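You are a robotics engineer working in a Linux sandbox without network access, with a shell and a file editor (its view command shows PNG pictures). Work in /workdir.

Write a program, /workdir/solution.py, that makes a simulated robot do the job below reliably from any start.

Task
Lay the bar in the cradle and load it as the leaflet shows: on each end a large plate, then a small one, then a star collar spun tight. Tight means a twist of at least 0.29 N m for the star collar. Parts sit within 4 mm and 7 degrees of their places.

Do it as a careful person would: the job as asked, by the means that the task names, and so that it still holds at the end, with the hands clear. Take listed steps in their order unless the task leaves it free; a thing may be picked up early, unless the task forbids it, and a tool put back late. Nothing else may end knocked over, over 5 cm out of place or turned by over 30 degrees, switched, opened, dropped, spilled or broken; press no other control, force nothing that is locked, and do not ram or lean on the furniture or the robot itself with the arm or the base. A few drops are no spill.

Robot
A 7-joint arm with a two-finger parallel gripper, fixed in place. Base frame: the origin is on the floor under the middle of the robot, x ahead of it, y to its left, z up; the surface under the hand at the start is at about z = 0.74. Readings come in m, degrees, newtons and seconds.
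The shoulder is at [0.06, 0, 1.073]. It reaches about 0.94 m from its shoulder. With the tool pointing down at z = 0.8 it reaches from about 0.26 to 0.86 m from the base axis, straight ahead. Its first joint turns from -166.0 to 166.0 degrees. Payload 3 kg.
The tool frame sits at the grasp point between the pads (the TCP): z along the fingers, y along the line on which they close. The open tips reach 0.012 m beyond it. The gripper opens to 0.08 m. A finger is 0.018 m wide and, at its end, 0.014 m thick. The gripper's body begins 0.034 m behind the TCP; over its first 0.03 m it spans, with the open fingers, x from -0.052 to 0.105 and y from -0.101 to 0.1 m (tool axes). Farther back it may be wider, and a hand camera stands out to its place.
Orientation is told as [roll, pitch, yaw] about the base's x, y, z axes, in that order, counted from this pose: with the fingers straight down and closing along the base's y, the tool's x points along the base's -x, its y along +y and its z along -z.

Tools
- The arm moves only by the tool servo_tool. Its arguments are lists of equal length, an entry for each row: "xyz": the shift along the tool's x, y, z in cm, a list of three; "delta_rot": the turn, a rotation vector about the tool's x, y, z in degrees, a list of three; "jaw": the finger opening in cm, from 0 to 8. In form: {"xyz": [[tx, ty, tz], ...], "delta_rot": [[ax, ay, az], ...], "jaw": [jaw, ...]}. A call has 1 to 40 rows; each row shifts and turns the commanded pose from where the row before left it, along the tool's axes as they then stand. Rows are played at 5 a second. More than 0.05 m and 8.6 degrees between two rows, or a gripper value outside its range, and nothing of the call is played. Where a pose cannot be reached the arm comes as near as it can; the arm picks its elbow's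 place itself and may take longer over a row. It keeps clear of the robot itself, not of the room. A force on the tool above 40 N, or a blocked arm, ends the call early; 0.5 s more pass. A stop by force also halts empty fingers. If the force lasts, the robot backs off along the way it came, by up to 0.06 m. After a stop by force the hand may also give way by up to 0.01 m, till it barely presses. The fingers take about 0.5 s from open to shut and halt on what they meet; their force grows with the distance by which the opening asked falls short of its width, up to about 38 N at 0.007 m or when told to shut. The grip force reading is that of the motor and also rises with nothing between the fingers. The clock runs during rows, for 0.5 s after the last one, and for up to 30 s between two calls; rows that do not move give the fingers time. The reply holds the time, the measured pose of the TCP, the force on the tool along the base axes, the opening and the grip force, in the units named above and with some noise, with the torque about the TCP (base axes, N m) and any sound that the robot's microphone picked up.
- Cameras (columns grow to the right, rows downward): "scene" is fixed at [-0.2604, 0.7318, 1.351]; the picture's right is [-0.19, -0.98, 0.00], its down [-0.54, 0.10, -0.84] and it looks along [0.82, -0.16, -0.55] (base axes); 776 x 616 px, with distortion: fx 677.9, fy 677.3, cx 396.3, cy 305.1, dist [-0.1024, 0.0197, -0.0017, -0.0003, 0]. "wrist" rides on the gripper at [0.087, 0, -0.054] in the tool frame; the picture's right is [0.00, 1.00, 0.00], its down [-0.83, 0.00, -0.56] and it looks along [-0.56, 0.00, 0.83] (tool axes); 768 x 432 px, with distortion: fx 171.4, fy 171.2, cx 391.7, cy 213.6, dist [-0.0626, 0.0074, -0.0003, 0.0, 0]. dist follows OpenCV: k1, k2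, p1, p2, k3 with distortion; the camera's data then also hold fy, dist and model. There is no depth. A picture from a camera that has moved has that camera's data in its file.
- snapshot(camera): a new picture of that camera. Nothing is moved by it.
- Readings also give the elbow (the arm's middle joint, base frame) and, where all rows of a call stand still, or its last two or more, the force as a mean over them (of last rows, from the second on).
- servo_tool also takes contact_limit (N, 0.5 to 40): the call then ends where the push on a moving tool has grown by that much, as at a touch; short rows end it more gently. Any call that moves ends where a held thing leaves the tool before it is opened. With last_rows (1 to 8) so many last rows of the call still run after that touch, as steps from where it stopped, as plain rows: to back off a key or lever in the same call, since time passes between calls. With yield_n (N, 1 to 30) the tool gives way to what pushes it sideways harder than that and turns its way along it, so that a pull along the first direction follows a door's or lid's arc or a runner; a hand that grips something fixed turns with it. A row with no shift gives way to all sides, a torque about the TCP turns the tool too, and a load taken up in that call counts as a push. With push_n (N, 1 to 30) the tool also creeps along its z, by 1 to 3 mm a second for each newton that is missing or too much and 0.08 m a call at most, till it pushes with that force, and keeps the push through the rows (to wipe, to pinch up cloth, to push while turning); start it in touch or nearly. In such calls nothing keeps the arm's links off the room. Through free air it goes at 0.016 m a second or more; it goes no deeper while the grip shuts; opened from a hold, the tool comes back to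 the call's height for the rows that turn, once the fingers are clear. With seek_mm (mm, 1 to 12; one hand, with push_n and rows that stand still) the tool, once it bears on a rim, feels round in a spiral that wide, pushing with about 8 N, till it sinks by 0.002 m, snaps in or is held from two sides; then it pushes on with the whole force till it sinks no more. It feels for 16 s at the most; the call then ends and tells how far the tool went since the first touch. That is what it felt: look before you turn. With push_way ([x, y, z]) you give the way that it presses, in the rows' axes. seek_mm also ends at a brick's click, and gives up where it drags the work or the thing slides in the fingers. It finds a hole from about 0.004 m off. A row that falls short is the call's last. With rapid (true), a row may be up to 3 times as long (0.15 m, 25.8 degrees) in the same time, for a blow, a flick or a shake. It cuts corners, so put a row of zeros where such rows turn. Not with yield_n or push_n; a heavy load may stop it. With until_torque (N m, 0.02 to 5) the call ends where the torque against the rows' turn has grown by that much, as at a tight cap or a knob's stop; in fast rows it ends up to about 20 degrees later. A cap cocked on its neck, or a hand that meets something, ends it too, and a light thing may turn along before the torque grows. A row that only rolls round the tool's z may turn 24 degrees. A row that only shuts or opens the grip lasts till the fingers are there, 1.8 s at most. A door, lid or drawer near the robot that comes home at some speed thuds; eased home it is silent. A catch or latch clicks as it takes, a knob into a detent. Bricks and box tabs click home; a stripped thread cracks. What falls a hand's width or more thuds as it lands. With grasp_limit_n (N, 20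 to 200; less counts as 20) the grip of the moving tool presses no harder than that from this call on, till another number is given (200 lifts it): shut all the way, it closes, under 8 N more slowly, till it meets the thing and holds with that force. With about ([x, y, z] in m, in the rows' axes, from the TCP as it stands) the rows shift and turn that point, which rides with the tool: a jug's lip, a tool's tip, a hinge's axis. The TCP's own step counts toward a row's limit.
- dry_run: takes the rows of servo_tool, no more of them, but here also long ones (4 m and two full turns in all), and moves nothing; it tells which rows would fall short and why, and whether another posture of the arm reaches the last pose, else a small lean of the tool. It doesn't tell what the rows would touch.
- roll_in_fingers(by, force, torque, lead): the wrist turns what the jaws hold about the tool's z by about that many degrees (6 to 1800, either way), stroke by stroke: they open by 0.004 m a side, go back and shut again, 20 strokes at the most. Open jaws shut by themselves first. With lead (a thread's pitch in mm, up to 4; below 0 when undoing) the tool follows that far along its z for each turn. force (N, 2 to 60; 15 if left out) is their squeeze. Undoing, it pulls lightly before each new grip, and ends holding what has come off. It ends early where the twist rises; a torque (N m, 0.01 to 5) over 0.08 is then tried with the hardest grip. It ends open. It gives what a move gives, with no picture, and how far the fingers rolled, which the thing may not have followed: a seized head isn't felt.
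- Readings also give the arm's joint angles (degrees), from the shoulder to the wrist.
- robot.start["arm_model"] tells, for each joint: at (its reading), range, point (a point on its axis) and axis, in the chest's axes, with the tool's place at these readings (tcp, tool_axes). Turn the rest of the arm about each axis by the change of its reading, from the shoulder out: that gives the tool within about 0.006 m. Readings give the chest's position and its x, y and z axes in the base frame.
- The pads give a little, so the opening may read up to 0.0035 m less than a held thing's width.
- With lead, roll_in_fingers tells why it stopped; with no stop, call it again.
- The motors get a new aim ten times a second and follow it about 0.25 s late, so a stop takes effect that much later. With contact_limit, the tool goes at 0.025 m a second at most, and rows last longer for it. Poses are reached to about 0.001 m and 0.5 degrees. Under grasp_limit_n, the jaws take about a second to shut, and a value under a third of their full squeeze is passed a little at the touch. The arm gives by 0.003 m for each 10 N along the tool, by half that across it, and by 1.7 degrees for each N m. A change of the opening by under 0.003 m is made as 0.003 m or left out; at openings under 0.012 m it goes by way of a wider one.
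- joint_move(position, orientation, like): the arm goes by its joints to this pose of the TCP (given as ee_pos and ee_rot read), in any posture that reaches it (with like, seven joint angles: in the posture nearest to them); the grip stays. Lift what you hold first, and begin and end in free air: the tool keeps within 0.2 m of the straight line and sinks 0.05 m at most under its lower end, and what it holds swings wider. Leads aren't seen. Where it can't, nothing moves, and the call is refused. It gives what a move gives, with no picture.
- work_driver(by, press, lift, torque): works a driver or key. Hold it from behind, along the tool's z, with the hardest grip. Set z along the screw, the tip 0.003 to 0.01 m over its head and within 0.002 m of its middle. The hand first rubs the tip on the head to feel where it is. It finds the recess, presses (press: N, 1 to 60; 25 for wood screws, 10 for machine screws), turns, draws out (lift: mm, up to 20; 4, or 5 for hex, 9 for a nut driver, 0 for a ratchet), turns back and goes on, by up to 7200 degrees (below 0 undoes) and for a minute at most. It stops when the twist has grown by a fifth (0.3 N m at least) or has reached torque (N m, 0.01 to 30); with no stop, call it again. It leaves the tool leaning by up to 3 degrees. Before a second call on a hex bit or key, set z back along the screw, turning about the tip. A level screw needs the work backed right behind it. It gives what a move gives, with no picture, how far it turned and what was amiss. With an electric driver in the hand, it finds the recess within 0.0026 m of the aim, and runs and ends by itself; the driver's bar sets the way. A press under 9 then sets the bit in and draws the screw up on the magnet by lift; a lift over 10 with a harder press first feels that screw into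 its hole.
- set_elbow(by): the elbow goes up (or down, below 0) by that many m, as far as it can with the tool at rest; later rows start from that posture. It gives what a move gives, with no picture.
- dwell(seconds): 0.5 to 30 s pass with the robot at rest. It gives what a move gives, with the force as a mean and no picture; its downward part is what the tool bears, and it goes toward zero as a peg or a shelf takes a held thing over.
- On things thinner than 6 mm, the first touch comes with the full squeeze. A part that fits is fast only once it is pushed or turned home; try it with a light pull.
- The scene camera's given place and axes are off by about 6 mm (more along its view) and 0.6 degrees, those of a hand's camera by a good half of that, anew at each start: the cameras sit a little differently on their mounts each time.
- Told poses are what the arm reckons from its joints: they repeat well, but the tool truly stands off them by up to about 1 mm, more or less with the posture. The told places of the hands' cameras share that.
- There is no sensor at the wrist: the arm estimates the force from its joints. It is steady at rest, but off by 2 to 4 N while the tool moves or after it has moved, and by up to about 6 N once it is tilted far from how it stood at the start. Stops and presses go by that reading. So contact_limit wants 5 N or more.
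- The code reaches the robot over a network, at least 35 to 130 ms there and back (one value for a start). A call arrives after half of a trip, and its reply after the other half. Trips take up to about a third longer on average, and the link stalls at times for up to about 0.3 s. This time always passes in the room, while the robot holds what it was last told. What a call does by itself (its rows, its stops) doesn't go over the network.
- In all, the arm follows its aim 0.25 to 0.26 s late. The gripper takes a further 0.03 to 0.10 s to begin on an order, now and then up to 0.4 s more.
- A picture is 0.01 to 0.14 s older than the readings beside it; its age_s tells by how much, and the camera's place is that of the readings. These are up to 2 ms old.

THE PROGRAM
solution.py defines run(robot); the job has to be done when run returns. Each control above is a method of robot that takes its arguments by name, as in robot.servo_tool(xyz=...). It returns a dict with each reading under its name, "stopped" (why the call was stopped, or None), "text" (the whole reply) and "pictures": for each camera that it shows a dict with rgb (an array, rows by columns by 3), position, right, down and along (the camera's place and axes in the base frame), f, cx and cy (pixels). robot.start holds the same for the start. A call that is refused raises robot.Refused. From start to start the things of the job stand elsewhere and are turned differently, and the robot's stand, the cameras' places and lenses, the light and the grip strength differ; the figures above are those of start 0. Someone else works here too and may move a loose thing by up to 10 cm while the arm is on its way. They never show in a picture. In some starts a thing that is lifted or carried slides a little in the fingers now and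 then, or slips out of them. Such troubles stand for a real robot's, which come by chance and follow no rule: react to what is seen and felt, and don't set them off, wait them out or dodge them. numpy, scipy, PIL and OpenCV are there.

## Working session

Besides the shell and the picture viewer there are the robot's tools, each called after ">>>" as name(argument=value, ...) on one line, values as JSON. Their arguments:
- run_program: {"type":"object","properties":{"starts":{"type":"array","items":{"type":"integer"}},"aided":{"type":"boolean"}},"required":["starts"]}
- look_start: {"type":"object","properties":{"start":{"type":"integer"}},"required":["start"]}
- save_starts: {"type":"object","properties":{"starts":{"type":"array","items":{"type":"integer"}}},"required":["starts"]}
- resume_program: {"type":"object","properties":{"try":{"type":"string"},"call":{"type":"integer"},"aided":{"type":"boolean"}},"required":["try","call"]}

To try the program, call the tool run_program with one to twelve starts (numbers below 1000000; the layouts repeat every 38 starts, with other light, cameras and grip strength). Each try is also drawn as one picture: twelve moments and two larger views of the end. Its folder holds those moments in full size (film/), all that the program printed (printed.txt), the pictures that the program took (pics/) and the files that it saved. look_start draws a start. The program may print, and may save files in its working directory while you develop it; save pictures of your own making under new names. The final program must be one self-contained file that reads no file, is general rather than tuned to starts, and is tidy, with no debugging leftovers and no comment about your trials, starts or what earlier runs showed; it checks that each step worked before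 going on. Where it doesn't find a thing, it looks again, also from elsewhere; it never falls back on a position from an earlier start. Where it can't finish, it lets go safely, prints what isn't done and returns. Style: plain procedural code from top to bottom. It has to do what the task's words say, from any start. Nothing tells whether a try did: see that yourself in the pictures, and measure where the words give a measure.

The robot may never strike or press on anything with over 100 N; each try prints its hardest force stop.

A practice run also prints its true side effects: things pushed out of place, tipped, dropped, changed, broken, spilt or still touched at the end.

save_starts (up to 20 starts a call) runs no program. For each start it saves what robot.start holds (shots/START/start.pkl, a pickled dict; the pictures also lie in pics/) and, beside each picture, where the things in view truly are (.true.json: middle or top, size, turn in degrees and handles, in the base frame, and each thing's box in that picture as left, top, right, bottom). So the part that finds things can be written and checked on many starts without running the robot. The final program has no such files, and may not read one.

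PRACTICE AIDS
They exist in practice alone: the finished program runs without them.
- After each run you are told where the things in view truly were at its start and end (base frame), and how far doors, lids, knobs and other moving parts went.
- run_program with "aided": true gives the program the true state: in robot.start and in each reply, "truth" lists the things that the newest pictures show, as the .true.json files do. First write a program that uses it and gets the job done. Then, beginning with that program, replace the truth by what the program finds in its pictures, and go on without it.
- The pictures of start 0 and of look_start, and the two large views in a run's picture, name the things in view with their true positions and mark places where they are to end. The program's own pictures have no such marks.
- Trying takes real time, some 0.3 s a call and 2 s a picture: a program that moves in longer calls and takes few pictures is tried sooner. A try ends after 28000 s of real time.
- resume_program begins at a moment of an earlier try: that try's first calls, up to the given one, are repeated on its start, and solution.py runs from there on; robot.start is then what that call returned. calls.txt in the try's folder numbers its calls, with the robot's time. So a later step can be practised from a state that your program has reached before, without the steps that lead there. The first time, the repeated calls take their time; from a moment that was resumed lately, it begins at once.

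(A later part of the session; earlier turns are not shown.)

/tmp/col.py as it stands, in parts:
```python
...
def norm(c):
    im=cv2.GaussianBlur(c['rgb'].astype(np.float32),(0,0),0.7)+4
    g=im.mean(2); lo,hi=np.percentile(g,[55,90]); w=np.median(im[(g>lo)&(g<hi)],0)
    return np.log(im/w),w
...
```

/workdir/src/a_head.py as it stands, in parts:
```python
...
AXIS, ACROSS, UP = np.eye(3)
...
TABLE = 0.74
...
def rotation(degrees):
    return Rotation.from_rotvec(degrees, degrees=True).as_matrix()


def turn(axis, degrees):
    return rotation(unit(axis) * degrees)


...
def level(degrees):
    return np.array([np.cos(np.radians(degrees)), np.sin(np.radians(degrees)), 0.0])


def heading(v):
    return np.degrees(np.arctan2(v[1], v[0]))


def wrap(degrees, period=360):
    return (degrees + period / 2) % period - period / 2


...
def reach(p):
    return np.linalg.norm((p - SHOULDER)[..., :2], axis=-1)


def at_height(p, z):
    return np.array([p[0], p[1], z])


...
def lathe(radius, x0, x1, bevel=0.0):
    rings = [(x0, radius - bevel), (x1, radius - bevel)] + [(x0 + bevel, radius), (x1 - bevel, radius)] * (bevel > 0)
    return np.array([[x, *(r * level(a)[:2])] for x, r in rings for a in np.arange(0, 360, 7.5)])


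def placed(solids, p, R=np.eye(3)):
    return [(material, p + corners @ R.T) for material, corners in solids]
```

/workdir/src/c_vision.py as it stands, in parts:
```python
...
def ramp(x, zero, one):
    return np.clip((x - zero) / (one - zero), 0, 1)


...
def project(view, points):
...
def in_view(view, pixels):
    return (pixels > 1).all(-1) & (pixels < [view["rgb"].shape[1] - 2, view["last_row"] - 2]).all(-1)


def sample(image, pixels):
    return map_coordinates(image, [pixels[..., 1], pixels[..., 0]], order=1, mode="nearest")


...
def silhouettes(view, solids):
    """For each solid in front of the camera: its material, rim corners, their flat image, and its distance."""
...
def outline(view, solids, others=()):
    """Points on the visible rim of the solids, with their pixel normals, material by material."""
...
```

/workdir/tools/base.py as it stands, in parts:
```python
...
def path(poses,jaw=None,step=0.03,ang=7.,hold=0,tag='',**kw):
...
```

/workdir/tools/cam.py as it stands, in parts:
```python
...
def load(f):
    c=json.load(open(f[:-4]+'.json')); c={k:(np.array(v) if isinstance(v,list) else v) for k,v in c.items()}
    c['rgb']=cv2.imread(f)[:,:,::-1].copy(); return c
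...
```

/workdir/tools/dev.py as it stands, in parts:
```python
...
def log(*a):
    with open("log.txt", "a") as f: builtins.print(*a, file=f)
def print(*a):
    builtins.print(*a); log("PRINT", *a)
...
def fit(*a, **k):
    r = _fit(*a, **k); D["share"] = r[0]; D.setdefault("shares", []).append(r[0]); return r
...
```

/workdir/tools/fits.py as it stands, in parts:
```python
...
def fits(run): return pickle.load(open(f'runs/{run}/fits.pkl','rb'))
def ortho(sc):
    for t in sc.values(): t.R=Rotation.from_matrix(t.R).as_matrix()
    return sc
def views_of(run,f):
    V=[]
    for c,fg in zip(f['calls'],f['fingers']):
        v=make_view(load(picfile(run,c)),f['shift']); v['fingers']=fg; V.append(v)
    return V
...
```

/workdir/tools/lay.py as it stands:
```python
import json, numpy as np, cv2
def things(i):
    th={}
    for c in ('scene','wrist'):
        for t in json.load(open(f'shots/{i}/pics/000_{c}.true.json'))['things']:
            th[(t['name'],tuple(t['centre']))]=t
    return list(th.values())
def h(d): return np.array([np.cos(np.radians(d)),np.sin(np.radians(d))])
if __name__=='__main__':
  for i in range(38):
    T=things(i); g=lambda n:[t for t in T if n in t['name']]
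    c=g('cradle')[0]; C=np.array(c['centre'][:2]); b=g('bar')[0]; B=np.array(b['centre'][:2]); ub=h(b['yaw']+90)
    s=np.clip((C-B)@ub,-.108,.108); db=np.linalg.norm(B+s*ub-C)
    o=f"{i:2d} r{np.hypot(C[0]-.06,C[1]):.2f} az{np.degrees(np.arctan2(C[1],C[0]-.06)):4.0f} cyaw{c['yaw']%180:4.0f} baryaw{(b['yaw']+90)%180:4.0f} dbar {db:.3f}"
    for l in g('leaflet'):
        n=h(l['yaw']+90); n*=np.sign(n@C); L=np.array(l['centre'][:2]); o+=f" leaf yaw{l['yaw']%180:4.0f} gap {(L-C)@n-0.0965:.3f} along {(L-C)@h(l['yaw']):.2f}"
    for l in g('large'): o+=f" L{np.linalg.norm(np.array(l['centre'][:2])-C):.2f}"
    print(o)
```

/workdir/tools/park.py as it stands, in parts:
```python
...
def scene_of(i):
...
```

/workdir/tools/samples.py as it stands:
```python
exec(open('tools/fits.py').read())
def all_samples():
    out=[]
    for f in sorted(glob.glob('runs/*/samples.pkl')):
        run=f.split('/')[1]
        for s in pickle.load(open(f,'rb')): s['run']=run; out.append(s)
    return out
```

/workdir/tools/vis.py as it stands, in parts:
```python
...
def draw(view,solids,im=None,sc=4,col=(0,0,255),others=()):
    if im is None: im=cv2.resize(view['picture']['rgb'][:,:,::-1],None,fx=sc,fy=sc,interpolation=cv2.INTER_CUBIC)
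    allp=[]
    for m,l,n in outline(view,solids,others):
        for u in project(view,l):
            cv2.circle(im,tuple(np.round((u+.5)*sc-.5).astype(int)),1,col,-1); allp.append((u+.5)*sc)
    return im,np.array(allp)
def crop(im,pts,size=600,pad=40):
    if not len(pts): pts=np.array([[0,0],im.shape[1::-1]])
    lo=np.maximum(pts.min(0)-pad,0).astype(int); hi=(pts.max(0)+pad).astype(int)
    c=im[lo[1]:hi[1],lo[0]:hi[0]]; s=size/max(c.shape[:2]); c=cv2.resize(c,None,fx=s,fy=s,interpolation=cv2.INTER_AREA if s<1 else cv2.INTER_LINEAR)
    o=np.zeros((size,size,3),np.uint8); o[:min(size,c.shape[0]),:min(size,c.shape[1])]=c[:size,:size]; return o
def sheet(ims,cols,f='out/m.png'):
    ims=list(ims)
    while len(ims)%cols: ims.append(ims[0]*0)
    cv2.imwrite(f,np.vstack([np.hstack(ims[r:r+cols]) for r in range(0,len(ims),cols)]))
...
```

View /workdir/runs/036_start0/film.png

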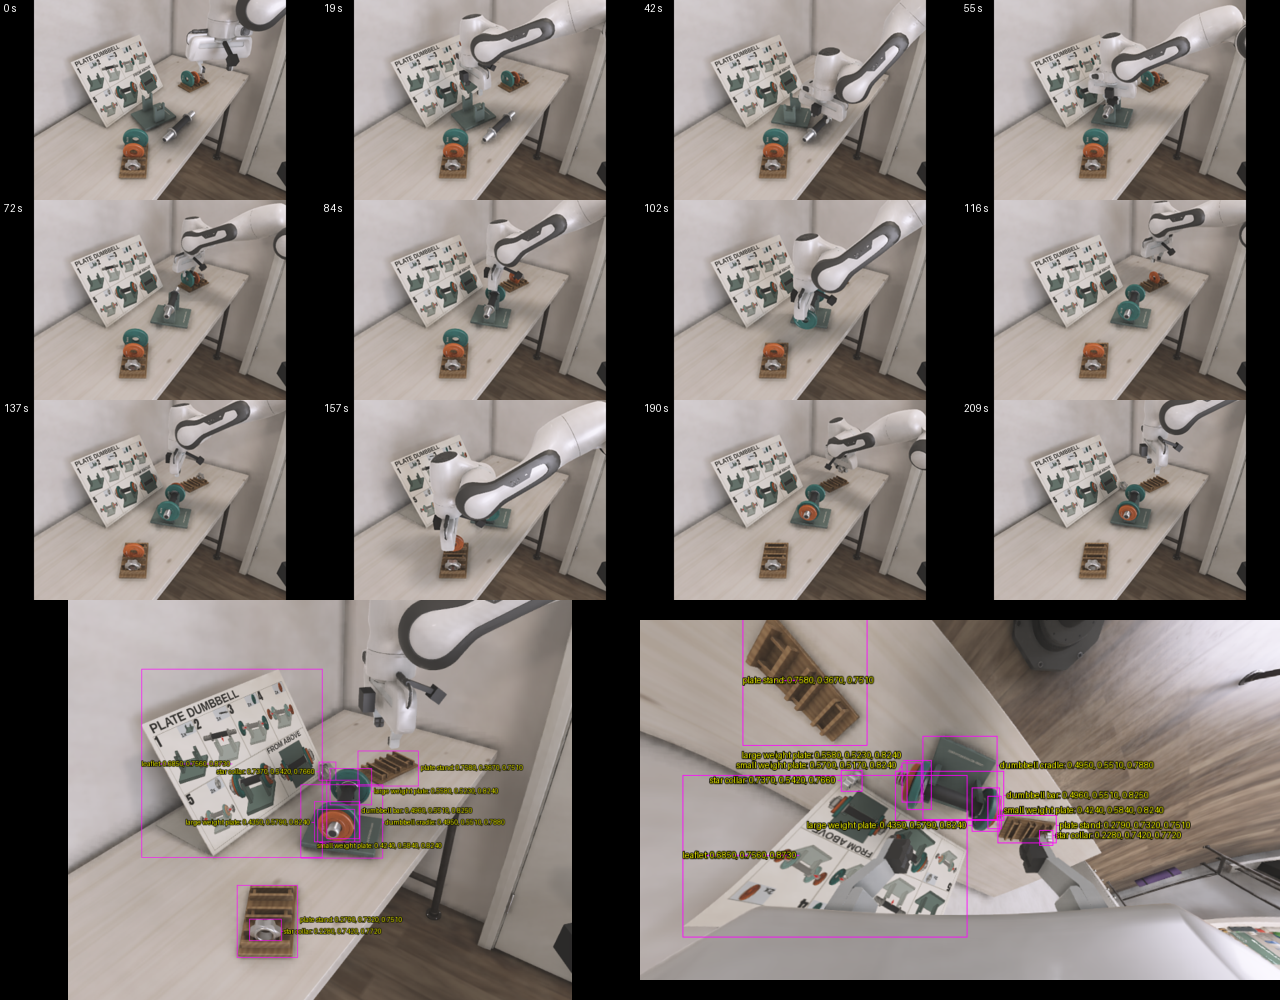

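```bash
cd /workdir && cat > /tmp/real.py <<'E'
exec(open('tools/fits.py').read())
import re
for run,name,true in (('036_start0','right collar',([0.737,0.542,0.766],41)),('036_start3','left large plate',([0.426,0.607,0.794],73)),('036_start13','right large plate',([0.511,0.371,0.794],-128))):
    st=sorted(glob.glob(f'runs/{run}/state_*.pkl'),key=lambda f:int(re.findall(r'state_(\d+)',f)[0]))[-1]
    arm,(scene,)=pickle.load(open(st,'rb'))
    snaps=[int(l.split()[0]) for l in open(f'runs/{run}/calls.txt') if 'snapshot' in l][-3:]
    scene[name].p,scene[name].on=-UP,None
    s=dict(name=name,last=arm['aim'][0],scene=pickle.dumps(scene),far=dict(calls=snaps,fingers=[[]]*3,shift=arm['shift']),close=dict(calls=[],fingers=[],shift=arm['shift']),true=dict(centre=true[0],yaw=true[1],tilt=90),front=arm['front'])
    pickle.dump([s],open(f'runs/{run}/samples.pkl','wb'))
E
python /tmp/real.py; cat > /tmp/f1.py <<'E'
exec(open('tools/samples.py').read())
def chrome_map(view):
    rgb=view['rgb']; log=np.log(cv2.GaussianBlur(rgb,(0,0),0.7))
    red, blue, light = log[..., 0] - log[..., 1], log[..., 2] - log[..., 1], log[..., 1]
    neutral=ramp(blue,-0.13,-0.07)*ramp(abs(red),0.11,0.06)
    w=cv2.erode(neutral,np.ones((3,3)))
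    gx,gy=(w*g for g in np.gradient(light))
    a,b,c=(cv2.GaussianBlur(x,(0,0),4) for x in (gx*gx,gx*gy,gy*gy))
    return np.sqrt(np.maximum((a+c)/2-np.hypot((a-c)/2,b),0))
def likely(views,scene,shape,centre,count=6):
    steps=np.arange(-0.3,0.3,0.005)
    grid=centre*[1,1,0]+np.stack(np.meshgrid(steps,steps,np.arange(0.748,0.81,0.006),indexing='ij'),-1)
    votes,seen=0,0
    for view in views:
        m=view['maps'].get(shape[0][0]); 
        if m is None: m=ramp(chrome_map(view),0.004,0.03)
        free=np.ones(m.shape,np.float32)
        tall=[s for t in scene.values() for s in placed(t.shape,t.p,t.R) if s[1][:,2].max()>0.77]
        for _,rim,_,_ in silhouettes(view,tall+view['fingers']):
            px=project(view,rim)
            if (px!=-1).all(): cv2.fillConvexPoly(free,px.astype(np.int32),0)
        px=project(view,grid); w=in_view(view,px)*sample(cv2.erode(free,np.ones((7,7))),px)
        votes,seen=votes+w*np.sqrt(sample(m,px)),seen+w
    from scipy.ndimage import gaussian_filter
    agreed=(votes/np.maximum(seen,2))**4
    score=gaussian_filter(agreed,2)-gaussian_filter(agreed,(10,10,2))
    score*=np.exp(-np.linalg.norm((grid-centre)[...,:2],axis=-1)/0.4)*(reach(grid)<0.95)
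    out=[]
    for _ in range(count):
        k=np.unravel_index(score.argmax(),score.shape); near=np.linalg.norm((grid-grid[k])[...,:2],axis=-1)<0.05
        w=agreed[near]**2; out.append((score[k],w@grid[near]/w.sum())); score[near]=-1
    return out
for i,s in enumerate(all_samples()):
    sc=ortho(pickle.loads(s['scene'])); V=views_of(s['run'],s['far']); c=np.array(s['true']['centre'])
    L=likely(V,sc,sc[s['name']].shape,s['last'])
    d=[np.linalg.norm((p-c)[:2]) for _,p in L]; k=int(np.argmin(d))
    print(i,s['name'],'rank',k,np.round(1e3*(L[k][1]-c)),' '.join('%.2f'%x for x,_ in L))
E
python /tmp/f1.py
```

```text
0 right large plate rank 0 [-4. -9. -1.] 0.39 0.29 0.07 0.05 0.04 0.02
1 left large plate rank 4 [nan nan nan] 0.52 0.44 0.40 0.00 0.00 0.00
2 right small plate rank 0 [-0. -6. -1.] 0.55 0.29 0.10 0.08 0.08 0.05
3 left small plate rank 5 [nan nan nan] 0.06 0.01 0.00 0.00 0.00 0.00
4 right collar rank 0 [-6. -2.  8.] 0.64 0.52 0.40 0.38 0.31 0.29
5 right large plate rank 0 [ 0. -0. -6.] 0.46 0.34 0.12 0.10 0.07 0.05
6 left large plate rank 0 [  2. -15.  15.] 0.60 0.53 0.47 0.33 0.06 0.05
7 right small plate rank 0 [-9. -5.  4.] 0.32 0.25 0.15 0.07 0.07 0.03
8 left small plate rank 0 [ -3. -16.  16.] 0.52 0.35 0.07 0.05 0.00 0.00
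9 right collar rank 1 [-15.   6.  21.] 0.58 0.44 0.36 0.35 0.29 0.24
10 left collar rank 0 [-3. -2.  4.] 0.72 0.29 0.28 0.27 0.20 0.19
11 right large plate rank 2 [ 14. -17.  21.] 0.68 0.40 0.37 0.32 0.07 0.07
12 left large plate rank 0 [-9.  8. 19.] 0.62 0.57 0.47 0.38 0.34 0.15
13 right small plate rank 1 [-2. -6.  5.] 0.56 0.52 0.42 0.12 0.09 0.09
14 left small plate rank 2 [-10.   7.   6.] 0.53 0.42 0.34 0.14 0.08 0.07
15 right collar rank 0 [ 4.  1. -1.] 0.64 0.38 0.33 0.31 0.31 0.29
16 left collar rank 0 [ -5. -15.  10.] 0.70 0.33 0.32 0.30 0.30 0.29
17 right large plate rank 0 [  5. -10.  20.] 0.55 0.54 0.49 0.03 0.02 0.02
18 left large plate rank 0 [10.  4. -7.] 0.60 0.49 0.48 0.32 0.29 0.26
19 right small plate rank 0 [-6. -3. 23.] 0.55 0.42 0.12 0.11 0.05 0.05
20 left small plate rank 0 [-3.  7. -8.] 0.54 0.41 0.30 0.24 0.15 0.06
21 right collar rank 0 [-12.   6.  20.] 0.60 0.33 0.27 0.27 0.26 0.25
22 left collar rank 1 [  1. -15.  21.] 0.64 0.56 0.23 0.22 0.21 0.17
23 right large plate rank 3 [ 6.  6. 20.] 0.60 0.60 0.47 0.13 0.09 0.05
24 left large plate rank 0 [-5.  6. -6.] 0.45 0.36 0.34 0.28 0.16 0.09
25 right small plate rank 0 [-7. -6. 11.] 0.56 0.45 0.08 0.07 0.07 0.07
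26 left small plate rank 0 [-2.  2. -5.] 0.52 0.45 0.08 0.01 0.01 0.01
27 right collar rank 1 [-18.  -7.  21.] 0.66 0.55 0.37 0.37 0.29 0.27
28 left collar rank 1 [ 3.  4. -1.] 0.65 0.51 0.30 0.26 0.25 0.25
29 right collar rank 1 [1. 8. 7.] 0.57 0.49 0.34 0.32 0.29 0.29
30 right large plate rank 0 [ -1.  -1. -13.] 0.48 0.18 0.15 0.01 0.00 0.00
31 left large plate rank 0 [  6.   2. -11.] 0.43 0.18 0.12 0.12 0.01 0.00/tmp/f1.py:31: RuntimeWarning: invalid value encountered in divide
  w=agreed[near]**2; out.append((score[k],w@grid[near]/w.sum())); score[near]=-1
```

```bash
cd /workdir && nproc && python - <<'E'
s=open('/tmp/f1.py').read()
s=s[:s.index('for i,s in enumerate')].replace("w=agreed[near]**2;","w=agreed[near]**2+1e-9;")
open('/tmp/f1lib.py','w').write(s)
E
cat > /tmp/f2.py <<'E'
exec(open('/tmp/f1lib.py').read())
import time
from multiprocessing import Pool
LIES=[turn(ACROSS,90)]+[turn(UP,a)@turn(ACROSS,t) for t,step in ((60,60),(30,45),(0,30)) for a in range(0,360 if t else 180,step)]
def any_pose(views,shape,place,others):
    corners=np.vstack([c for _,c in shape])
    F=[fit(views,shape,at_height(place,TABLE+0.008-(corners@R[2]).min()),R,(10,10,10,20,15,15),others,spans=(10,7,5,3)) for R in LIES]
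    F.sort(key=lambda f:-f[0])
    F=[fit(views,shape,p,R,(5,5,5,15,10,10),others,spans=(4,3,2,2)) for _,p,R in F[:4]]
    return max(F,key=lambda f:f[0])
def job(i):
    s=S[i]; t0=time.time()
    sc=ortho(pickle.loads(s['scene'])); V=views_of(s['run'],s['far']); c=np.array(s['true']['centre']); shape=sc[s['name']].shape
    others=[x for t in sc.values() for x in placed(t.shape,t.p,t.R)]
    L=likely(V,sc,shape,s['last'],4); out=[]
    def e(f): return '%.2f(%s t%.0f)'%(f[0],' '.join('%.0f'%x for x in 1e3*(f[1]-c)),np.degrees(np.arccos(abs(f[2][2,0])))-min(s['true']['tilt'],180-s['true']['tilt']))
    for _,p in L:
        f=any_pose(V,shape,p,others)
        if np.linalg.norm((p-c)[:2])<0.03:
            out.append('*'+e(f))
            if s['close']['calls']:
                C=views_of(s['run'],s['close']); out.append('close '+e(any_pose(C,shape,f[1],others)))
        else: out.append('%.2f'%f[0])
    return '%d %s %s %s %.0fs'%(i,s['name'][-11:],s['true']['tilt'],' '.join(out),time.time()-t0)
S=all_samples()
with Pool(os.cpu_count()) as P:
    for r in P.imap(job,range(len(S))): print(r)
E
OMP_NUM_THREADS=1 OPENBLAS_NUM_THREADS=1 timeout 560 python /tmp/f2.py
```

```text
2
0 large plate 90 *0.77(-3 -4 7 t-2) close 0.74(-0 -0 -2 t-1) *0.74(-2 -4 4 t-3) close 0.75(-0 -0 -2 t-1) 0.27 0.33 5s
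1 large plate 90 *0.71(-1 -0 -1 t-1) close 0.73(0 0 -2 t-1) *0.73(-1 -2 1 t-1) close 0.71(0 0 -2 t-1) 0.44 0.28 5s
2 small plate 90 *0.76(-3 -3 5 t-1) close 0.84(0 -1 -3 t-1) *0.75(-4 -3 7 t-1) close 0.84(0 -1 -3 t-1) 0.42 *0.74(-1 -2 2 t-1) close 0.85(0 -1 -3 t-1) 6s
3 small plate 90 *0.52(1 8 -11 t-2) close 0.78(0 1 -3 t-1) *0.52(8 11 -16 t-25) close 0.79(0 1 -3 t-1) 0.03 0.07 5s
4 ight collar 180 *0.73(-4 -1 -1 t83) close 0.88(-1 -0 -1 t29) *0.79(3 2 -1 t62) close 0.83(0 -0 -2 t3) 0.74 0.71 13s
5 large plate 90 *0.78(-3 -1 4 t-1) close 0.86(-0 1 -2 t-0) *0.79(-2 -0 4 t-1) close 0.86(-0 1 -2 t-0) *0.77(-4 -1 5 t-1) close 0.86(-0 1 -2 t-0) 0.35 5s
6 large plate 20 *0.85(-4 -6 3 t28) close 0.93(-1 0 -2 t-0) *0.86(-4 -5 2 t34) close 0.88(-1 0 -2 t-0) *0.87(-4 -6 3 t37) close 0.91(-1 0 -2 t-0) 0.85 6s
7 small plate 90 *0.90(-8 -3 5 t-1) *0.86(-2 1 1 t-1) 0.85 0.40 3s
8 small plate 20 *0.87(-3 -5 6 t24) close 0.87(-0 2 -3 t-6) *0.88(-3 -4 5 t23) close 0.87(-0 2 -3 t-6) 0.24 *0.86(-3 -5 6 t23) close 0.87(-0 2 -3 t-6) 5s
9 ight collar 0 *0.63(-21 5 22 t84) close 0.59(-12 6 17 t47) *0.68(-12 4 24 t57) close 0.72(-6 4 10 t54) 0.67 0.68 13s
10 left collar 174 *0.74(-1 2 -0 t16) close 0.83(-0 0 -2 t0) 0.75 *0.64(-3 -7 -3 t77) close 0.82(-1 1 -3 t34) 0.24 13s
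11 large plate 0 *0.83(-1 -4 8 t11) close 0.98(1 -1 1 t1) 0.80 *0.90(1 -3 5 t10) close 0.98(1 -1 1 t2) 0.77 5s
12 large plate 175 *0.89(1 1 -0 t0) close 0.90(2 1 -0 t0) *0.98(0 0 -3 t2) close 0.92(2 1 -0 t0) *0.97(2 1 -2 t1) close 0.94(2 1 -0 t0) 0.09 6s
13 small plate 0 *0.91(-0 -1 1 t1) close 1.00(1 -0 1 t2) *0.91(1 -0 -1 t1) close 1.00(1 -0 1 t2) *0.91(1 -0 -0 t1) close 0.99(1 -0 1 t2) *0.90(2 0 -2 t0) close 0.99(1 -0 1 t3) 6s
14 small plate 23 *0.96(-1 -4 5 t1) close 1.00(-0 -1 1 t-0) 0.95 *0.97(-1 -3 3 t1) close 1.00(-0 -1 1 t-0) 0.39 5s
15 ight collar 121 *0.87(4 -0 -4 t-1) close 0.84(1 -2 0 t7) 0.40 *0.61(-17 1 -3 t-0) close 0.68(-21 4 -19 t10) 0.72 13s
16 left collar 131 *0.87(-4 -8 8 t8) close 0.88(0 0 1 t1) 0.73 0.62 0.48 12s
17 large plate 5 *0.96(1 2 -5 t3) close 0.81(0 0 -1 t-1) *0.94(1 2 -5 t2) close 0.81(0 0 -1 t-1) *0.95(1 2 -5 t2) close 0.82(0 0 -1 t-0) 0.24 6s
18 large plate 118 *0.86(-0 1 -3 t1) close 0.76(-0 -0 0 t1) 0.84 *0.85(-0 1 -3 t1) close 0.77(-0 -0 0 t1) 0.38 5s
19 small plate 0 *1.00(1 0 -1 t2) close 0.98(-0 0 1 t2) *1.00(1 0 -1 t1) close 0.96(-1 -0 0 t3) 0.45 *1.00(1 1 -1 t4) close 0.98(-1 -0 0 t3) 5s
20 small plate 90 *0.80(-1 0 -2 t-1) close 0.72(-0 -1 1 t-1) *0.78(-1 1 -3 t-0) close 0.72(-0 -1 1 t-1) 0.19 0.14 4s
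21 ight collar 166 *0.66(-16 1 3 t50) close 0.51(-14 1 19 t56) 0.31 0.54 0.83 11s
22 left collar 180 0.67 *0.67(0 -26 9 t58) close 0.39(-0 -15 14 t35) 0.52 0.67 13s
23 large plate 0 *0.96(-1 -1 1 t1) close 0.97(0 -1 -1 t3) *0.95(-3 -2 2 t4) close 0.96(0 -1 -1 t3) 0.92 *0.97(-1 -1 0 t1) close 0.96(0 -0 -1 t2) 5s
24 large plate 90 *0.72(-1 -1 2 t-0) close 0.92(-0 1 -1 t-0) *0.33(-5 25 -16 t-37) close 0.39(-8 20 -18 t-49) 0.09 0.06 5s
25 small plate 9 *0.98(-1 -1 3 t0) close 0.96(-1 -0 -1 t-1) *0.98(-1 -1 3 t1) close 0.96(-1 -0 -1 t-1) 0.34 *0.97(-1 -1 2 t0) close 0.96(-1 -0 -1 t-1) 5s
26 small plate 90 *0.91(0 -1 1 t-1) close 0.88(0 0 -1 t-1) *0.92(1 0 0 t-1) close 0.89(0 0 -1 t-1) *0.89(-0 -4 5 t-1) close 0.90(0 0 -1 t-1) 0.05 5s
27 ight collar 180 0.72 *0.72(-19 -9 6 t36) close 0.78(-12 -6 2 t58) 0.80 0.67 11s
28 left collar 0 *0.87(5 -10 -2 t56) *0.88(7 -6 -6 t54) 0.67 0.55 10s
29 ight collar 90 *0.63(-14 -4 14 t-7) *0.69(4 11 8 t-1) 0.59 0.43 9s
30 large plate 90 *0.87(-2 -2 3 t-1) *0.88(-2 -1 2 t-1) *0.90(-2 -2 3 t-2) 0.22 4s
31 large plate 90 *0.87(2 -0 -1 t-1) *0.86(2 -0 -1 t-0) 0.30 *0.89(2 -0 -1 t-0) 3s
```

```bash
cd /workdir && cat > /tmp/f3lib.py <<'E'
exec(open('tools/samples.py').read())
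from scipy.ndimage import gaussian_filter
def chrome_map(view):
    rgb=view['rgb']; log=np.log(cv2.GaussianBlur(rgb,(0,0),0.7))
    red, blue, light = log[..., 0] - log[..., 1], log[..., 2] - log[..., 1], log[..., 1]
    neutral=ramp(blue,-0.13,-0.07)*ramp(abs(red),0.11,0.06)
    w=cv2.erode(neutral,np.ones((3,3)))
    gx,gy=(w*g for g in np.gradient(light))
    a,b,c=(cv2.GaussianBlur(x,(0,0),4) for x in (gx*gx,gx*gy,gy*gy))
    return np.sqrt(np.maximum((a+c)/2-np.hypot((a-c)/2,b),0))
def likely(views,scene,shape,centre,count=6):
    steps=np.arange(-0.3,0.3,0.004)
    grid=at_height(centre,0.762)+np.stack(np.meshgrid(steps,steps,[0.0]),-1)[:,:,0]
    votes,seen=0,0
    for view in views:
        m=view['maps'].get(shape[0][0]); 
        if m is None: m=ramp(chrome_map(view),0.004,0.03)
        free=np.ones(m.shape,np.float32)
        tall=[s for t in scene.values() for s in placed(t.shape,t.p,t.R) if s[1][:,2].max()>0.77 and s[0]==shape[0][0]]
        for _,rim,_,_ in silhouettes(view,tall+view['fingers']):
            px=project(view,rim)
            if (px!=-1).all(): cv2.fillConvexPoly(free,px.astype(np.int32),0)
        px=project(view,grid); w=in_view(view,px)*sample(cv2.erode(free,np.ones((7,7))),px)
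        votes,seen=votes+w*np.sqrt(sample(m,px)),seen+w
    agreed=(votes/np.maximum(seen,2))**4
    size=np.ptp(np.vstack([c for _,c in shape])[:,1])
    score=gaussian_filter(agreed,size/0.016)-gaussian_filter(agreed,size/0.004)
    score*=np.exp(-np.linalg.norm((grid-centre)[...,:2],axis=-1)/0.4)*(reach(grid)<0.95)
    out=[]
    for _ in range(count):
        k=np.unravel_index(score.argmax(),score.shape); near=np.linalg.norm((grid-grid[k])[...,:2],axis=-1)<size
        out.append((score[k],grid[k])); score[near]=-1
    return out
EPS=float(os.environ.get('EPS',0.015))
def edge_field(view):
    if 'Z' not in view:
        gy,gx=np.gradient(np.log(cv2.GaussianBlur(view['rgb'],(0,0),0.6)),axis=(0,1)); g=gx+1j*gy
        view['Z']=(g*g).mean(2)/((abs(g)**2).mean(2)+EPS**2)
    return view['Z']
def agreement(view,shape,spots,R):
    middle=spots.mean(0); corners=np.vstack([c for _,c in shape])
    face=corners[:,0].max()*np.sign((view['eye']-middle)@R[:,0])
    rims=outline(view,placed(shape,middle,R))+outline(view,placed([('bore',lathe(0.0128,face,face))],middle,R))
    if not rims: return 0*spots[:,0],0
    points,normals=(np.concatenate(x) for x in list(zip(*rims))[1:])
    px=np.round(project(view,points)+(project(view,spots)-project(view,middle))[:,None]).astype(int)
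    Z=edge_field(view)
    return (Z[px[...,1].clip(0,431),px[...,0].clip(0,767)]@(normals@[1,-1j])**2).real,len(points)
LIES=[turn(ACROSS,90)]+[turn(UP,a)@turn(ACROSS,t) for t,step in ((70,60),(45,30),(22,24),(0,20)) for a in range(0,360 if t else 180,step)]
def any_pose(views,shape,place,others,radius=0.021,step=0.003):
    corners=np.vstack([c for _,c in shape]); steps=np.arange(-radius,radius+1e-6,step)
    plane=np.stack(np.meshgrid(steps,steps,[0.0]),-1).reshape(-1,3); F=[]
    for R0 in LIES:
      for R in [R0@turn(AXIS,a) for a in ((0,20,40) if len(shape)>1 else (0,))]:
        for lift in (0,0.008,0.02):
            spots=plane+at_height(place,TABLE+lift-(corners@R[2]).min())
            T,N=zip(*(agreement(v,shape,spots,R) for v in views)); sc=sum(T)/(sum(N)+40)
            F.append((sc.max(),spots[sc.argmax()],R))
    F.sort(key=lambda f:-f[0]); G=[]
    for _,p,R in F[:6]:
        sh,p,R=fit(views,shape,p,R,(3,3,3,8,8,8),others,spans=(3,3,2,2))
        T,N=zip(*(agreement(v,shape,p[None],R) for v in views)); G.append((sum(T)[0]/(sum(N)+40),p,R,sh))
    return max(G,key=lambda f:f[0]),F[0]
E
cat > /tmp/f3.py <<'E'
exec(open('/tmp/f3lib.py').read())
import time
from multiprocessing import Pool
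def job(i):
    s=S[i]; t0=time.time()
    sc=ortho(pickle.loads(s['scene'])); V=views_of(s['run'],s['far']); c=np.array(s['true']['centre']); shape=sc[s['name']].shape
    others=[x for t in sc.values() for x in placed(t.shape,t.p,t.R)]
    L=likely(V,sc,shape,s['last'],3); out=[]
    def e(f): return '%.2f(%s t%.0f)'%(f[0],' '.join('%.0f'%x for x in 1e3*(f[1]-c)),np.degrees(np.arccos(abs(f[2][2,0])))-min(s['true']['tilt'],180-s['true']['tilt']))
    for _,p in L:
        f,g=any_pose(V,shape,p,others)
        if np.linalg.norm((p-c)[:2])<0.03:
            out.append('*[%.0f]'%(1e3*np.linalg.norm((p-c)[:2]))+e(g)+e(f))
            if s['close']['calls']:
                C=views_of(s['run'],s['close']); f,g=any_pose(C,shape,f[1],others,0.014,0.002); out.append('close '+e(g)+e(f))
        else: out.append('%.2f'%max(f[0],g[0]))
    return '%d %s %s %s %.0fs'%(i,s['name'][-11:],s['true']['tilt'],' '.join(out),time.time()-t0)
S=all_samples()
with Pool(os.cpu_count()) as P:
    for r in P.imap(job,[i for i,s in enumerate(S) if sys.argv[1] in s['name']]): print(r)
E
OMP_NUM_THREADS=1 OPENBLAS_NUM_THREADS=1 timeout 560 python /tmp/f3.py collar
```

```text
4 ight collar 180 *[8]0.56(1 -1 -2 t0)0.60(1 -1 -2 t1) close 0.58(-1 -1 4 t20)0.71(0 -0 -2 t2) 0.46 0.44 21s
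9 ight collar 0 *[16]0.47(-17 2 14 t20)0.48(-2 2 -0 t1) close 0.45(-2 -0 0 t0)0.62(-1 0 -1 t0) 0.44 0.41 20s
10 left collar 174 *[6]0.56(-0 2 -0 t39)0.55(-1 -3 4 t14) close 0.55(1 3 -9 t14)0.71(-0 0 -2 t-2) 0.36 0.39 21s
15 ight collar 121 *[16]0.42(-3 13 -13 t31)0.38(-6 11 -5 t28) close 0.36(-0 1 7 t-14)0.34(8 4 -11 t31) 0.46 0.46 22s
16 left collar 131 *[0]0.38(-9 -6 9 t19)0.39(-10 -21 1 t19) close 0.32(4 -13 23 t19)0.24(-8 -18 0 t40) 0.44 0.36 21s
21 ight collar 166 *[7]0.39(5 -1 -5 t-14)0.40(-1 -1 3 t-12) close 0.53(-1 -3 3 t-14)0.65(-0 0 0 t4) 0.45 0.45 20s
22 left collar 180 *[12]0.40(-4 -15 13 t20)0.41(-4 -15 13 t20) close 0.45(-2 -1 0 t0)0.52(-0 -1 0 t0) 0.50 0.50 19s
27 ight collar 180 *[18]0.47(-38 -16 22 t45)0.47(-31 -13 14 t45) close 0.31(-17 -5 23 t68)0.33(-23 -10 14 t86) 0.45 0.49 19s
28 left collar 0 *[7]0.41(5 14 -5 t68)0.43(1 2 -2 t1) 0.42 0.35 16s
29 ight collar 90 *[8]0.38(-26 19 5 t-45)0.37(-16 -18 20 t-2) 0.40 0.44 14s
```

```bash
cd /workdir && cat > /tmp/f4.py <<'E'
exec(open('/tmp/f3lib.py').read())
S=all_samples(); ims=[]
for i in (9,15,22,27,29,21):
    s=S[i]; sc=ortho(pickle.loads(s['scene'])); V=views_of(s['run'],s['far']); shape=sc[s['name']].shape
    L=likely(V,sc,shape,s['last'],4); v=V[1]; im=v['picture']['rgb'][...,::-1].copy()
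    for k,(x,p) in enumerate(L):
        c=project(v,p).astype(int); cv2.circle(im,tuple(map(int,c)),18,(0,0,255),1); cv2.putText(im,'%d:%.2f'%(k,x),(int(c[0])+15,int(c[1])-15),0,0.4,(0,0,255))
    ims.append(im[:330,130:650])
sheet(ims,2,'out/a.png')
E
python /tmp/f4.py
```

```text
(no output)
```

View /workdir/out/a.png

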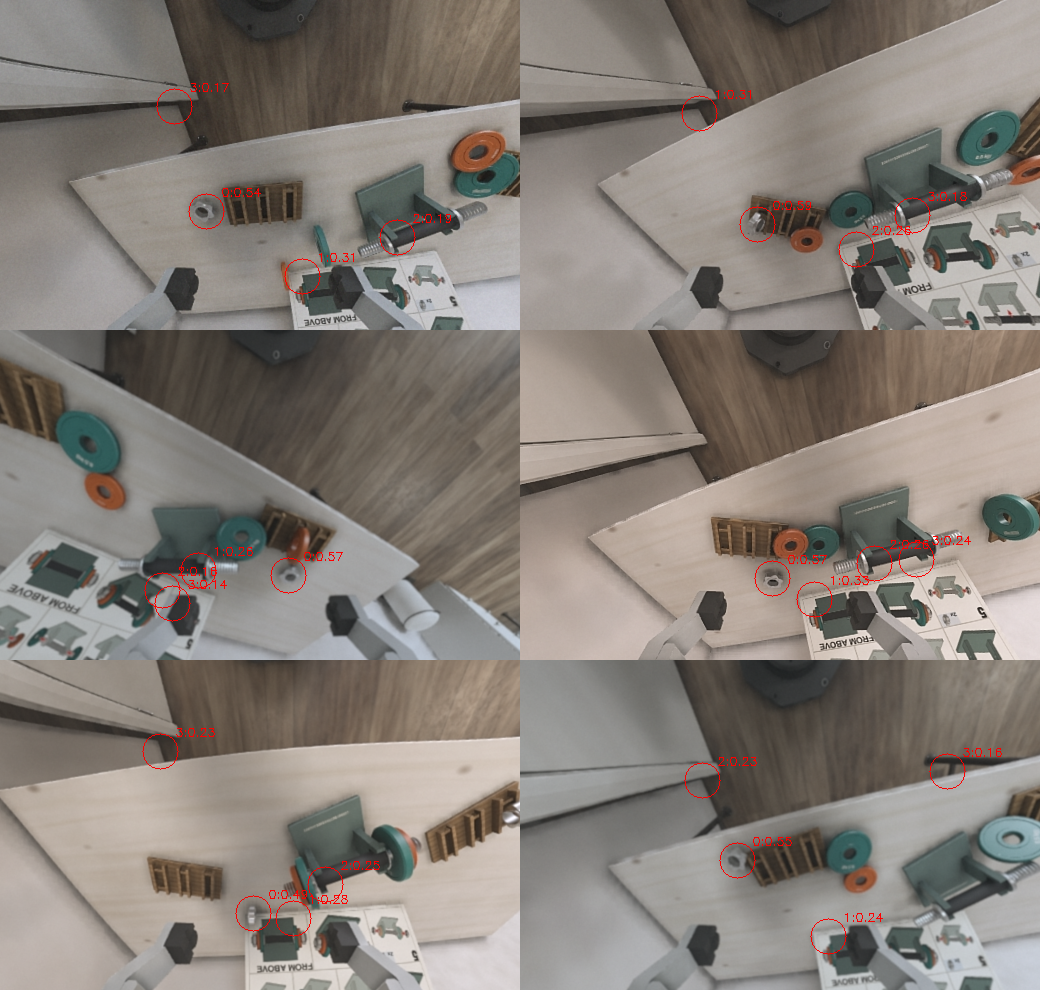

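```bash
cd /workdir && cat > /tmp/f5.py <<'E'
exec(open('/tmp/f3lib.py').read())
from multiprocessing import Pool
S=all_samples()
def job(i):
    s=S[i]; sc=ortho(pickle.loads(s['scene'])); C=views_of(s['run'],s['close']); shape=sc[s['name']].shape; c=np.array(s['true']['centre'])
    others=[x for t in sc.values() for x in placed(t.shape,t.p,t.R)]
    x,p=likely(C,sc,shape,c,1)[0]
    def e(f): return '%.2f(%s t%.0f)'%(f[0],' '.join('%.0f'%x for x in 1e3*(f[1]-c)),np.degrees(np.arccos(abs(f[2][2,0])))-min(s['true']['tilt'],180-s['true']['tilt']))
    f,g=any_pose(C,shape,p,others,0.016,0.002)
    t=s['true']; best=[]
    for sg in (0,180):
      for ph in range(0,60,5):
        R=turn(UP,t['yaw']+90+sg)@turn(ACROSS,t['tilt']-90)@turn(AXIS,ph)
        spots=c+np.stack(np.meshgrid(*[np.arange(-2,3)*1e-3]*3),-1).reshape(-1,3)
        T,N=zip(*(agreement(v,shape,spots,R) for v in C)); z=sum(T)/(sum(N)+40); best.append((z.max(),spots[z.argmax()],R))
    b=max(best,key=lambda f:f[0])
    ims=[crop(*draw(v,placed(shape,f[1],f[2]),sc=5),220,30) for v in C]
    return '%d %s p%s coarse %s fine %s sh %.2f truth %s'%(i,t['tilt'],np.round(1e3*(p-c)[:2]),e(g),e(f),f[3],e(b)),ims
with Pool(2) as P: R=P.map(job,[i for i,s in enumerate(S) if 'collar' in s['name'] and s['close']['calls']])
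for r,_ in R: print(r)
sheet([im for _,ims in R for im in ims],4,'out/a.png')
E
OMP_NUM_THREADS=1 OPENBLAS_NUM_THREADS=1 python /tmp/f5.py
```

```text
4 180 p[0. 0.] coarse 0.62(0 0 -2 t0) fine 0.71(0 -0 -2 t2) sh 0.84 truth 0.71(0 0 -2 t0)
9 0 p[-4.  0.] coarse 0.45(-4 0 0 t0) fine 0.61(-1 0 -1 t1) sh 0.91 truth 0.66(-1 1 -2 t0)
10 174 p[0. 0.] coarse 0.57(0 0 -2 t-6) fine 0.71(-0 0 -2 t-2) sh 0.82 truth 0.69(-1 0 -2 t0)
15 121 p[0. 0.] coarse 0.35(-2 -2 10 t9) fine 0.40(-0 -0 6 t-9) sh 0.44 truth 0.15(1 0 -2 t0)
16 131 p[0. 0.] coarse 0.52(0 0 -0 t-4) fine 0.54(-0 1 0 t-1) sh 0.81 truth 0.42(0 1 1 t0)
21 166 p[0. 4.] coarse 0.54(0 -2 3 t-14) fine 0.58(-0 -1 3 t-13) sh 0.67 truth 0.66(-1 0 2 t0)
22 180 p[-4. -4.] coarse 0.46(-2 0 0 t0) fine 0.53(-1 -0 0 t0) sh 0.79 truth 0.54(-1 -1 2 t0)
27 180 p[-4.  0.] coarse 0.50(0 0 0 t0) fine 0.53(-0 -0 -1 t0) sh 0.92 truth 0.57(-1 0 -2 t0)
```

View /workdir/out/a.png

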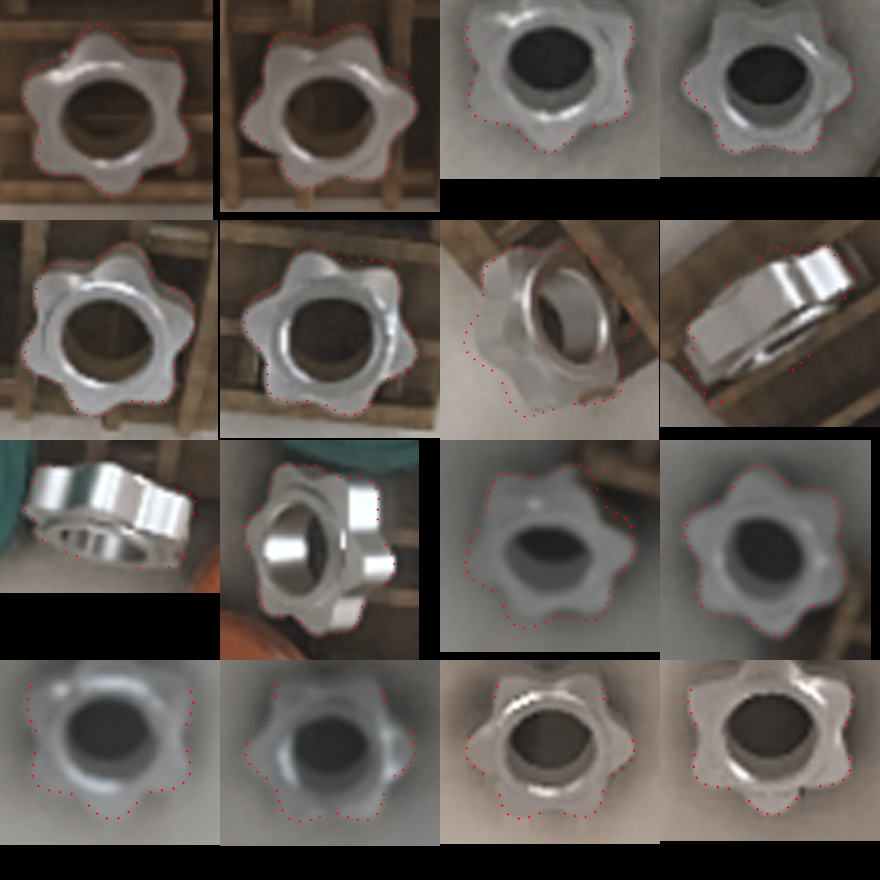

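```bash
cd /workdir && python - <<'E'
import sys; sys.path.insert(0,'tools')
from park import *
import re
rows=[]
for i in range(38):
    sc=scene_of(i); s=sc['left stand'].p-sc['right stand'].p; b=level(45); c=sc['cradle'].p
    rows.append([wrap(heading(s)-135),wrap(heading(sc['bar'].R[:,0])-135,180),wrap(heading(sc['left stand'].R[:,0]-sc['right stand'].R[:,0])-135),c@b,sc['bar'].p@b,sc['left stand'].p@b,sc['right stand'].p@b,(c-sc['bar'].p)@b])
rows=np.array(rows); np.set_printoptions(precision=3,suppress=True,linewidth=200); print(np.percentile(rows,[0,10,50,90,100],axis=0)); print(rows.std(0)); print(np.corrcoef(rows[:,3:7].T))
E
cat >> /tmp/f3lib.py <<'E'
def any_pose(views,shape,place,others,radius=0.016,step=0.002):
    corners=np.vstack([c for _,c in shape]); steps=np.arange(-radius,radius+1e-6,step)
    plane=np.stack(np.meshgrid(steps,steps,[0.0]),-1).reshape(-1,3)
    cube=np.stack(np.meshgrid(*[np.arange(-2,3)*0.0012]*3),-1).reshape(-1,3)
    def best(spots,R):
        T,N=zip(*(agreement(v,shape,spots,R) for v in views)); sc=sum(T)/(sum(N)+40)
        return sc.max(),spots[sc.argmax()],R
    F=[best(plane+at_height(place,TABLE+lift-(corners@R[2]).min()),R@turn(AXIS,a)) for R in LIES for a in ((0,20,40) if len(shape)>1 else (0,)) for lift in (0.001,0.009,0.02)]
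    g=max(F,key=lambda f:f[0])
    for keep,size in ((12,9),(6,9),(4,5),(2,5),(1,2.5),(1,2.5)):
        F=[max((best(p+cube,R@rotation(size*d)) for d in np.vstack([np.zeros(3),np.eye(3),-np.eye(3)])),key=lambda f:f[0]) for _,p,R in sorted(F,key=lambda f:-f[0])[:keep]]
    return (*F[0],fit(views,shape,*F[0][1:],(1,1,1,1,1,1),others,spans=(2,))[0]),g
E
sed -i "s/if 'collar' in s\['name'\] and/if sys.argv[1] in s['name'] and/; s/ truth %s'%/'%/; s/,f\[3\],e(b))/,f[3])/; s/for sg in (0,180)/for sg in ()/; s/    b=max(best.*//; s/likely(C,sc,shape,c,1)/likely(C,sc,shape,c+[0.011,0.007,0],1)/" /tmp/f5.py; time OMP_NUM_THREADS=1 OPENBLAS_NUM_THREADS=1 python /tmp/f5.py ' '
```

```text
[[-42.407 -43.    -53.35    0.569   0.45    0.556   0.455   0.052]
 [ -9.841  -6.6   -24.59    0.647   0.52    0.6     0.584   0.127]
 [  0.276   2.     -4.185   0.727   0.572   0.645   0.658   0.154]
 [ 11.633   9.6    10.879   0.802   0.644   0.733   0.79    0.173]
 [ 14.84   33.     15.736   0.818   0.692   0.827   0.812   0.185]]
[10.307 10.593 14.483  0.055  0.054  0.058  0.08   0.027]
[[1.    0.876 0.195 0.694]
 [0.876 1.    0.359 0.624]
 [0.195 0.359 1.    0.004]
 [0.694 0.624 0.004 1.   ]]
0 90 p[-1. -1.] coarse 0.64(-1 -1 1 t0) fine 0.73(0 0 -1 t0) sh 0.73
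1 90 p[3. 3.] coarse 0.45(1 -3 1 t0) fine 0.64(0 0 -1 t0) sh 0.60
2 90 p[-5. -5.] coarse 0.56(-1 -1 0 t0) fine 0.64(1 -1 -3 t-2) sh 0.80
3 90 p[19. 19.] coarse 0.32(3 3 0 t0) fine 0.52(-1 1 -1 t-1) sh 0.77
4 180 p[3. 3.] coarse 0.58(-1 1 -2 t0) fine 0.72(0 -0 -3 t5) sh 0.82
5 90 p[-1.  3.] coarse 0.61(-1 -1 1 t0) fine 0.75(0 1 -0 t0) sh 0.86
6 20 p[-1.  3.] coarse 0.77(-1 -1 0 t0) fine 0.80(-0 1 -4 t-1) sh 0.84
8 20 p[-1.  7.] coarse 0.71(-1 -1 0 t0) fine 0.75(-1 2 -6 t-1) sh 0.78
9 0 p[-1.  3.] coarse 0.44(-3 -1 6 t20) fine 0.66(-1 1 -4 t5) sh 0.94
10 174 p[-1.  3.] coarse 0.59(1 3 -8 t14) fine 0.74(-0 1 -3 t4) sh 0.85
11 0 p[15.  7.] coarse 0.59(1 -1 2 t0) fine 0.64(1 0 -4 t10) sh 0.81
12 175 p[-1. -1.] coarse 0.72(-1 1 -3 t-5) fine 0.75(0 -1 0 t-1) sh 0.84
13 0 p[7. 3.] coarse 0.77(1 -1 -2 t0) fine 0.79(0 -1 1 t1) sh 0.93
14 23 p[-5. -1.] coarse 0.72(1 -1 -1 t-3) fine 0.76(-0 -1 2 t-1) sh 0.93
15 121 p[3. 3.] coarse 0.42(-1 -3 8 t9) fine 0.50(1 -1 2 t-2) sh 0.74
16 131 p[3. 3.] coarse 0.47(1 1 -1 t-4) fine 0.58(0 0 1 t-5) sh 0.63
17 5 p[-1. -5.] coarse 0.72(1 1 -3 t-5) fine 0.75(-2 1 -1 t5) sh 0.79
18 118 p[11.  7.] coarse 0.62(-1 -1 3 t6) fine 0.74(-1 0 0 t2) sh 0.78
19 0 p[-1. -1.] coarse 0.71(-1 -1 1 t0) fine 0.74(-1 0 -1 t8) sh 0.80
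20 90 p[-5. -1.] coarse 0.55(-1 -1 1 t0) fine 0.60(-1 -2 3 t0) sh 0.69
21 166 p[3. 7.] coarse 0.54(-1 -1 4 t-14) fine 0.66(0 -0 0 t-3) sh 0.87
22 180 p[-1. -5.] coarse 0.45(-1 -1 1 t0) fine 0.53(-1 -1 3 t12) sh 0.66
23 0 p[-9. -9.] coarse 0.54(-1 -1 2 t0) fine 0.61(0 -2 -10 t19) sh 1.00
24 90 p[3. 7.] coarse 0.61(-1 -1 1 t0) fine 0.68(-1 0 -0 t-1) sh 0.83
25 9 p[ 7. -1.] coarse 0.71(-3 -1 2 t11) fine 0.77(-1 -0 -1 t-4) sh 0.94
26 90 p[3. 7.] coarse 0.49(-1 -1 1 t0) fine 0.62(-0 -1 0 t0) sh 0.86
27 180 p[-5. -1.] coarse 0.47(-1 -1 1 t0) fine 0.58(0 0 -4 t4) sh 0.92
real	0m28.695s
user	0m54.113s
sys	0m0.631s
```

```bash
cd /workdir && python - <<'E'
import sys; sys.path.insert(0,'tools')
from park import *
for i in range(38):
    sc=scene_of(i); s=sc['left stand'].p-sc['right stand'].p
    a,b=wrap(heading(s)-135),wrap(heading(sc['bar'].R[:,0])-135,180)
    if max(abs(a),abs(b))>11.5: print(i,round(a),round(b),sc['cradle'].p,sc['bar'].p,sc['left stand'].p,sc['right stand'].p)
E
cat tools/ik.py | head -40; python - <<'E'
import pickle
s=pickle.load(open('/workdir/shots/0/start.pkl','rb')); print([j['range'] for j in s['arm_model']['joints']] if 'joints' in s['arm_model'] else s['arm_model'])
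E
```

```text
4 -42 -43 [0.795 0.079 0.74 ] [0.629 0.165 0.762] [0.797 0.373 0.74 ] [ 0.822 -0.179  0.74 ]
5 -14 0 [0.572 0.568 0.74 ] [0.402 0.504 0.762] [0.306 0.799 0.74 ] [0.618 0.283 0.74 ]
10 15 3 [0.372 0.761 0.74 ] [0.309 0.607 0.762] [0.14 0.77 0.74] [0.584 0.512 0.74 ]
18 10 -14 [0.492 0.665 0.74 ] [0.32  0.612 0.762] [0.162 0.813 0.74 ] [0.665 0.458 0.74 ]
20 5 13 [0.376 0.644 0.74 ] [0.334 0.456 0.762] [0.107 0.805 0.74 ] [0.503 0.478 0.74 ]
21 -12 6 [0.523 0.452 0.74 ] [0.418 0.365 0.762] [0.308 0.725 0.74 ] [0.641 0.206 0.74 ]
24 0 12 [0.489 0.593 0.74 ] [0.294 0.54  0.762] [0.129 0.748 0.74 ] [0.541 0.332 0.74 ]
30 12 -8 [0.468 0.645 0.74 ] [0.384 0.523 0.762] [0.226 0.727 0.74 ] [0.784 0.365 0.74 ]
34 13 6 [0.484 0.61  0.74 ] [0.4   0.507 0.762] [0.236 0.708 0.74 ] [0.693 0.422 0.74 ]
35 1 33 [0.604 0.448 0.74 ] [0.412 0.566 0.762] [0.296 0.749 0.74 ] [0.775 0.291 0.74 ]
37 14 6 [0.417 0.559 0.74 ] [0.347 0.44  0.762] [0.165 0.659 0.74 ] [0.582 0.412 0.74 ]
import pickle,numpy as np
from scipy.spatial.transform import Rotation as Rot
from scipy.optimize import least_squares
M=pickle.load(open('shots/0/start.pkl','rb'))['arm_model']; AT=np.array(M['at']); RG=np.array(M['range']); PT=np.array(M['point']); AX=np.array(M['axis'])
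def fk(q):
    p=np.array(M['tcp']); R=np.array(M['tool_axes']).T
    for i in range(6,-1,-1):
        Q=Rot.from_rotvec(AX[i]*np.radians(q[i]-AT[i])).as_matrix(); p=PT[i]+Q@(p-PT[i]); R=Q@R
    return p+[0,0,1.073],R
def ik(p,R,seed,margin=3):
    def f(q):
        a,B=fk(q); return np.r_[(a-p)*1000,Rot.from_matrix(B.T@R).as_rotvec(degrees=True)*3,0.002*(q-seed)]
    r=least_squares(f,np.clip(seed,RG[:,0]+margin+.1,RG[:,1]-margin-.1),bounds=(RG[:,0]+margin,RG[:,1]-margin),max_nfev=60)
    return np.linalg.norm(r.fun[:6]),r.x
{'at': [58.49, -2.42, 0.03, 124.56, 0.0, 57.91, 58.52], 'range': [[-164.0, 164.0], [-99.0, 99.0], [-164.0, 164.0], [6.0, 174.0], [-164.0, 164.0], [-33.0, 179.0], [-209.0, 119.0]], 'point': [[0.06, 0.0, 0.0], [0.06, 0.0, 0.0], [0.053, -0.0114, 0.3157], [0.0961, 0.0589, 0.3192], [0.2888, 0.3736, 0.1848], [0.2888, 0.3736, 0.1848], [0.3347, 0.4486, 0.0778]], 'axis': [[0.0, 0.0, 1.0], [-0.8526, 0.5226, 0.0], [-0.0221, -0.0361, 0.9991], [-0.8528, 0.5222, 0.0], [0.4422, 0.7222, -0.5319], [-0.8528, 0.5222, 0.0], [-0.0004, -0.0007, -1.0]], 'slides': [False, False, False, False, False, False, False], 'tcp': [0.3347, 0.4485, -0.0222], 'tool_axes': [[-1.0, 0.0001, 0.0004], [0.0001, 1.0, -0.0007], [-0.0004, -0.0007, -1.0]]}
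```

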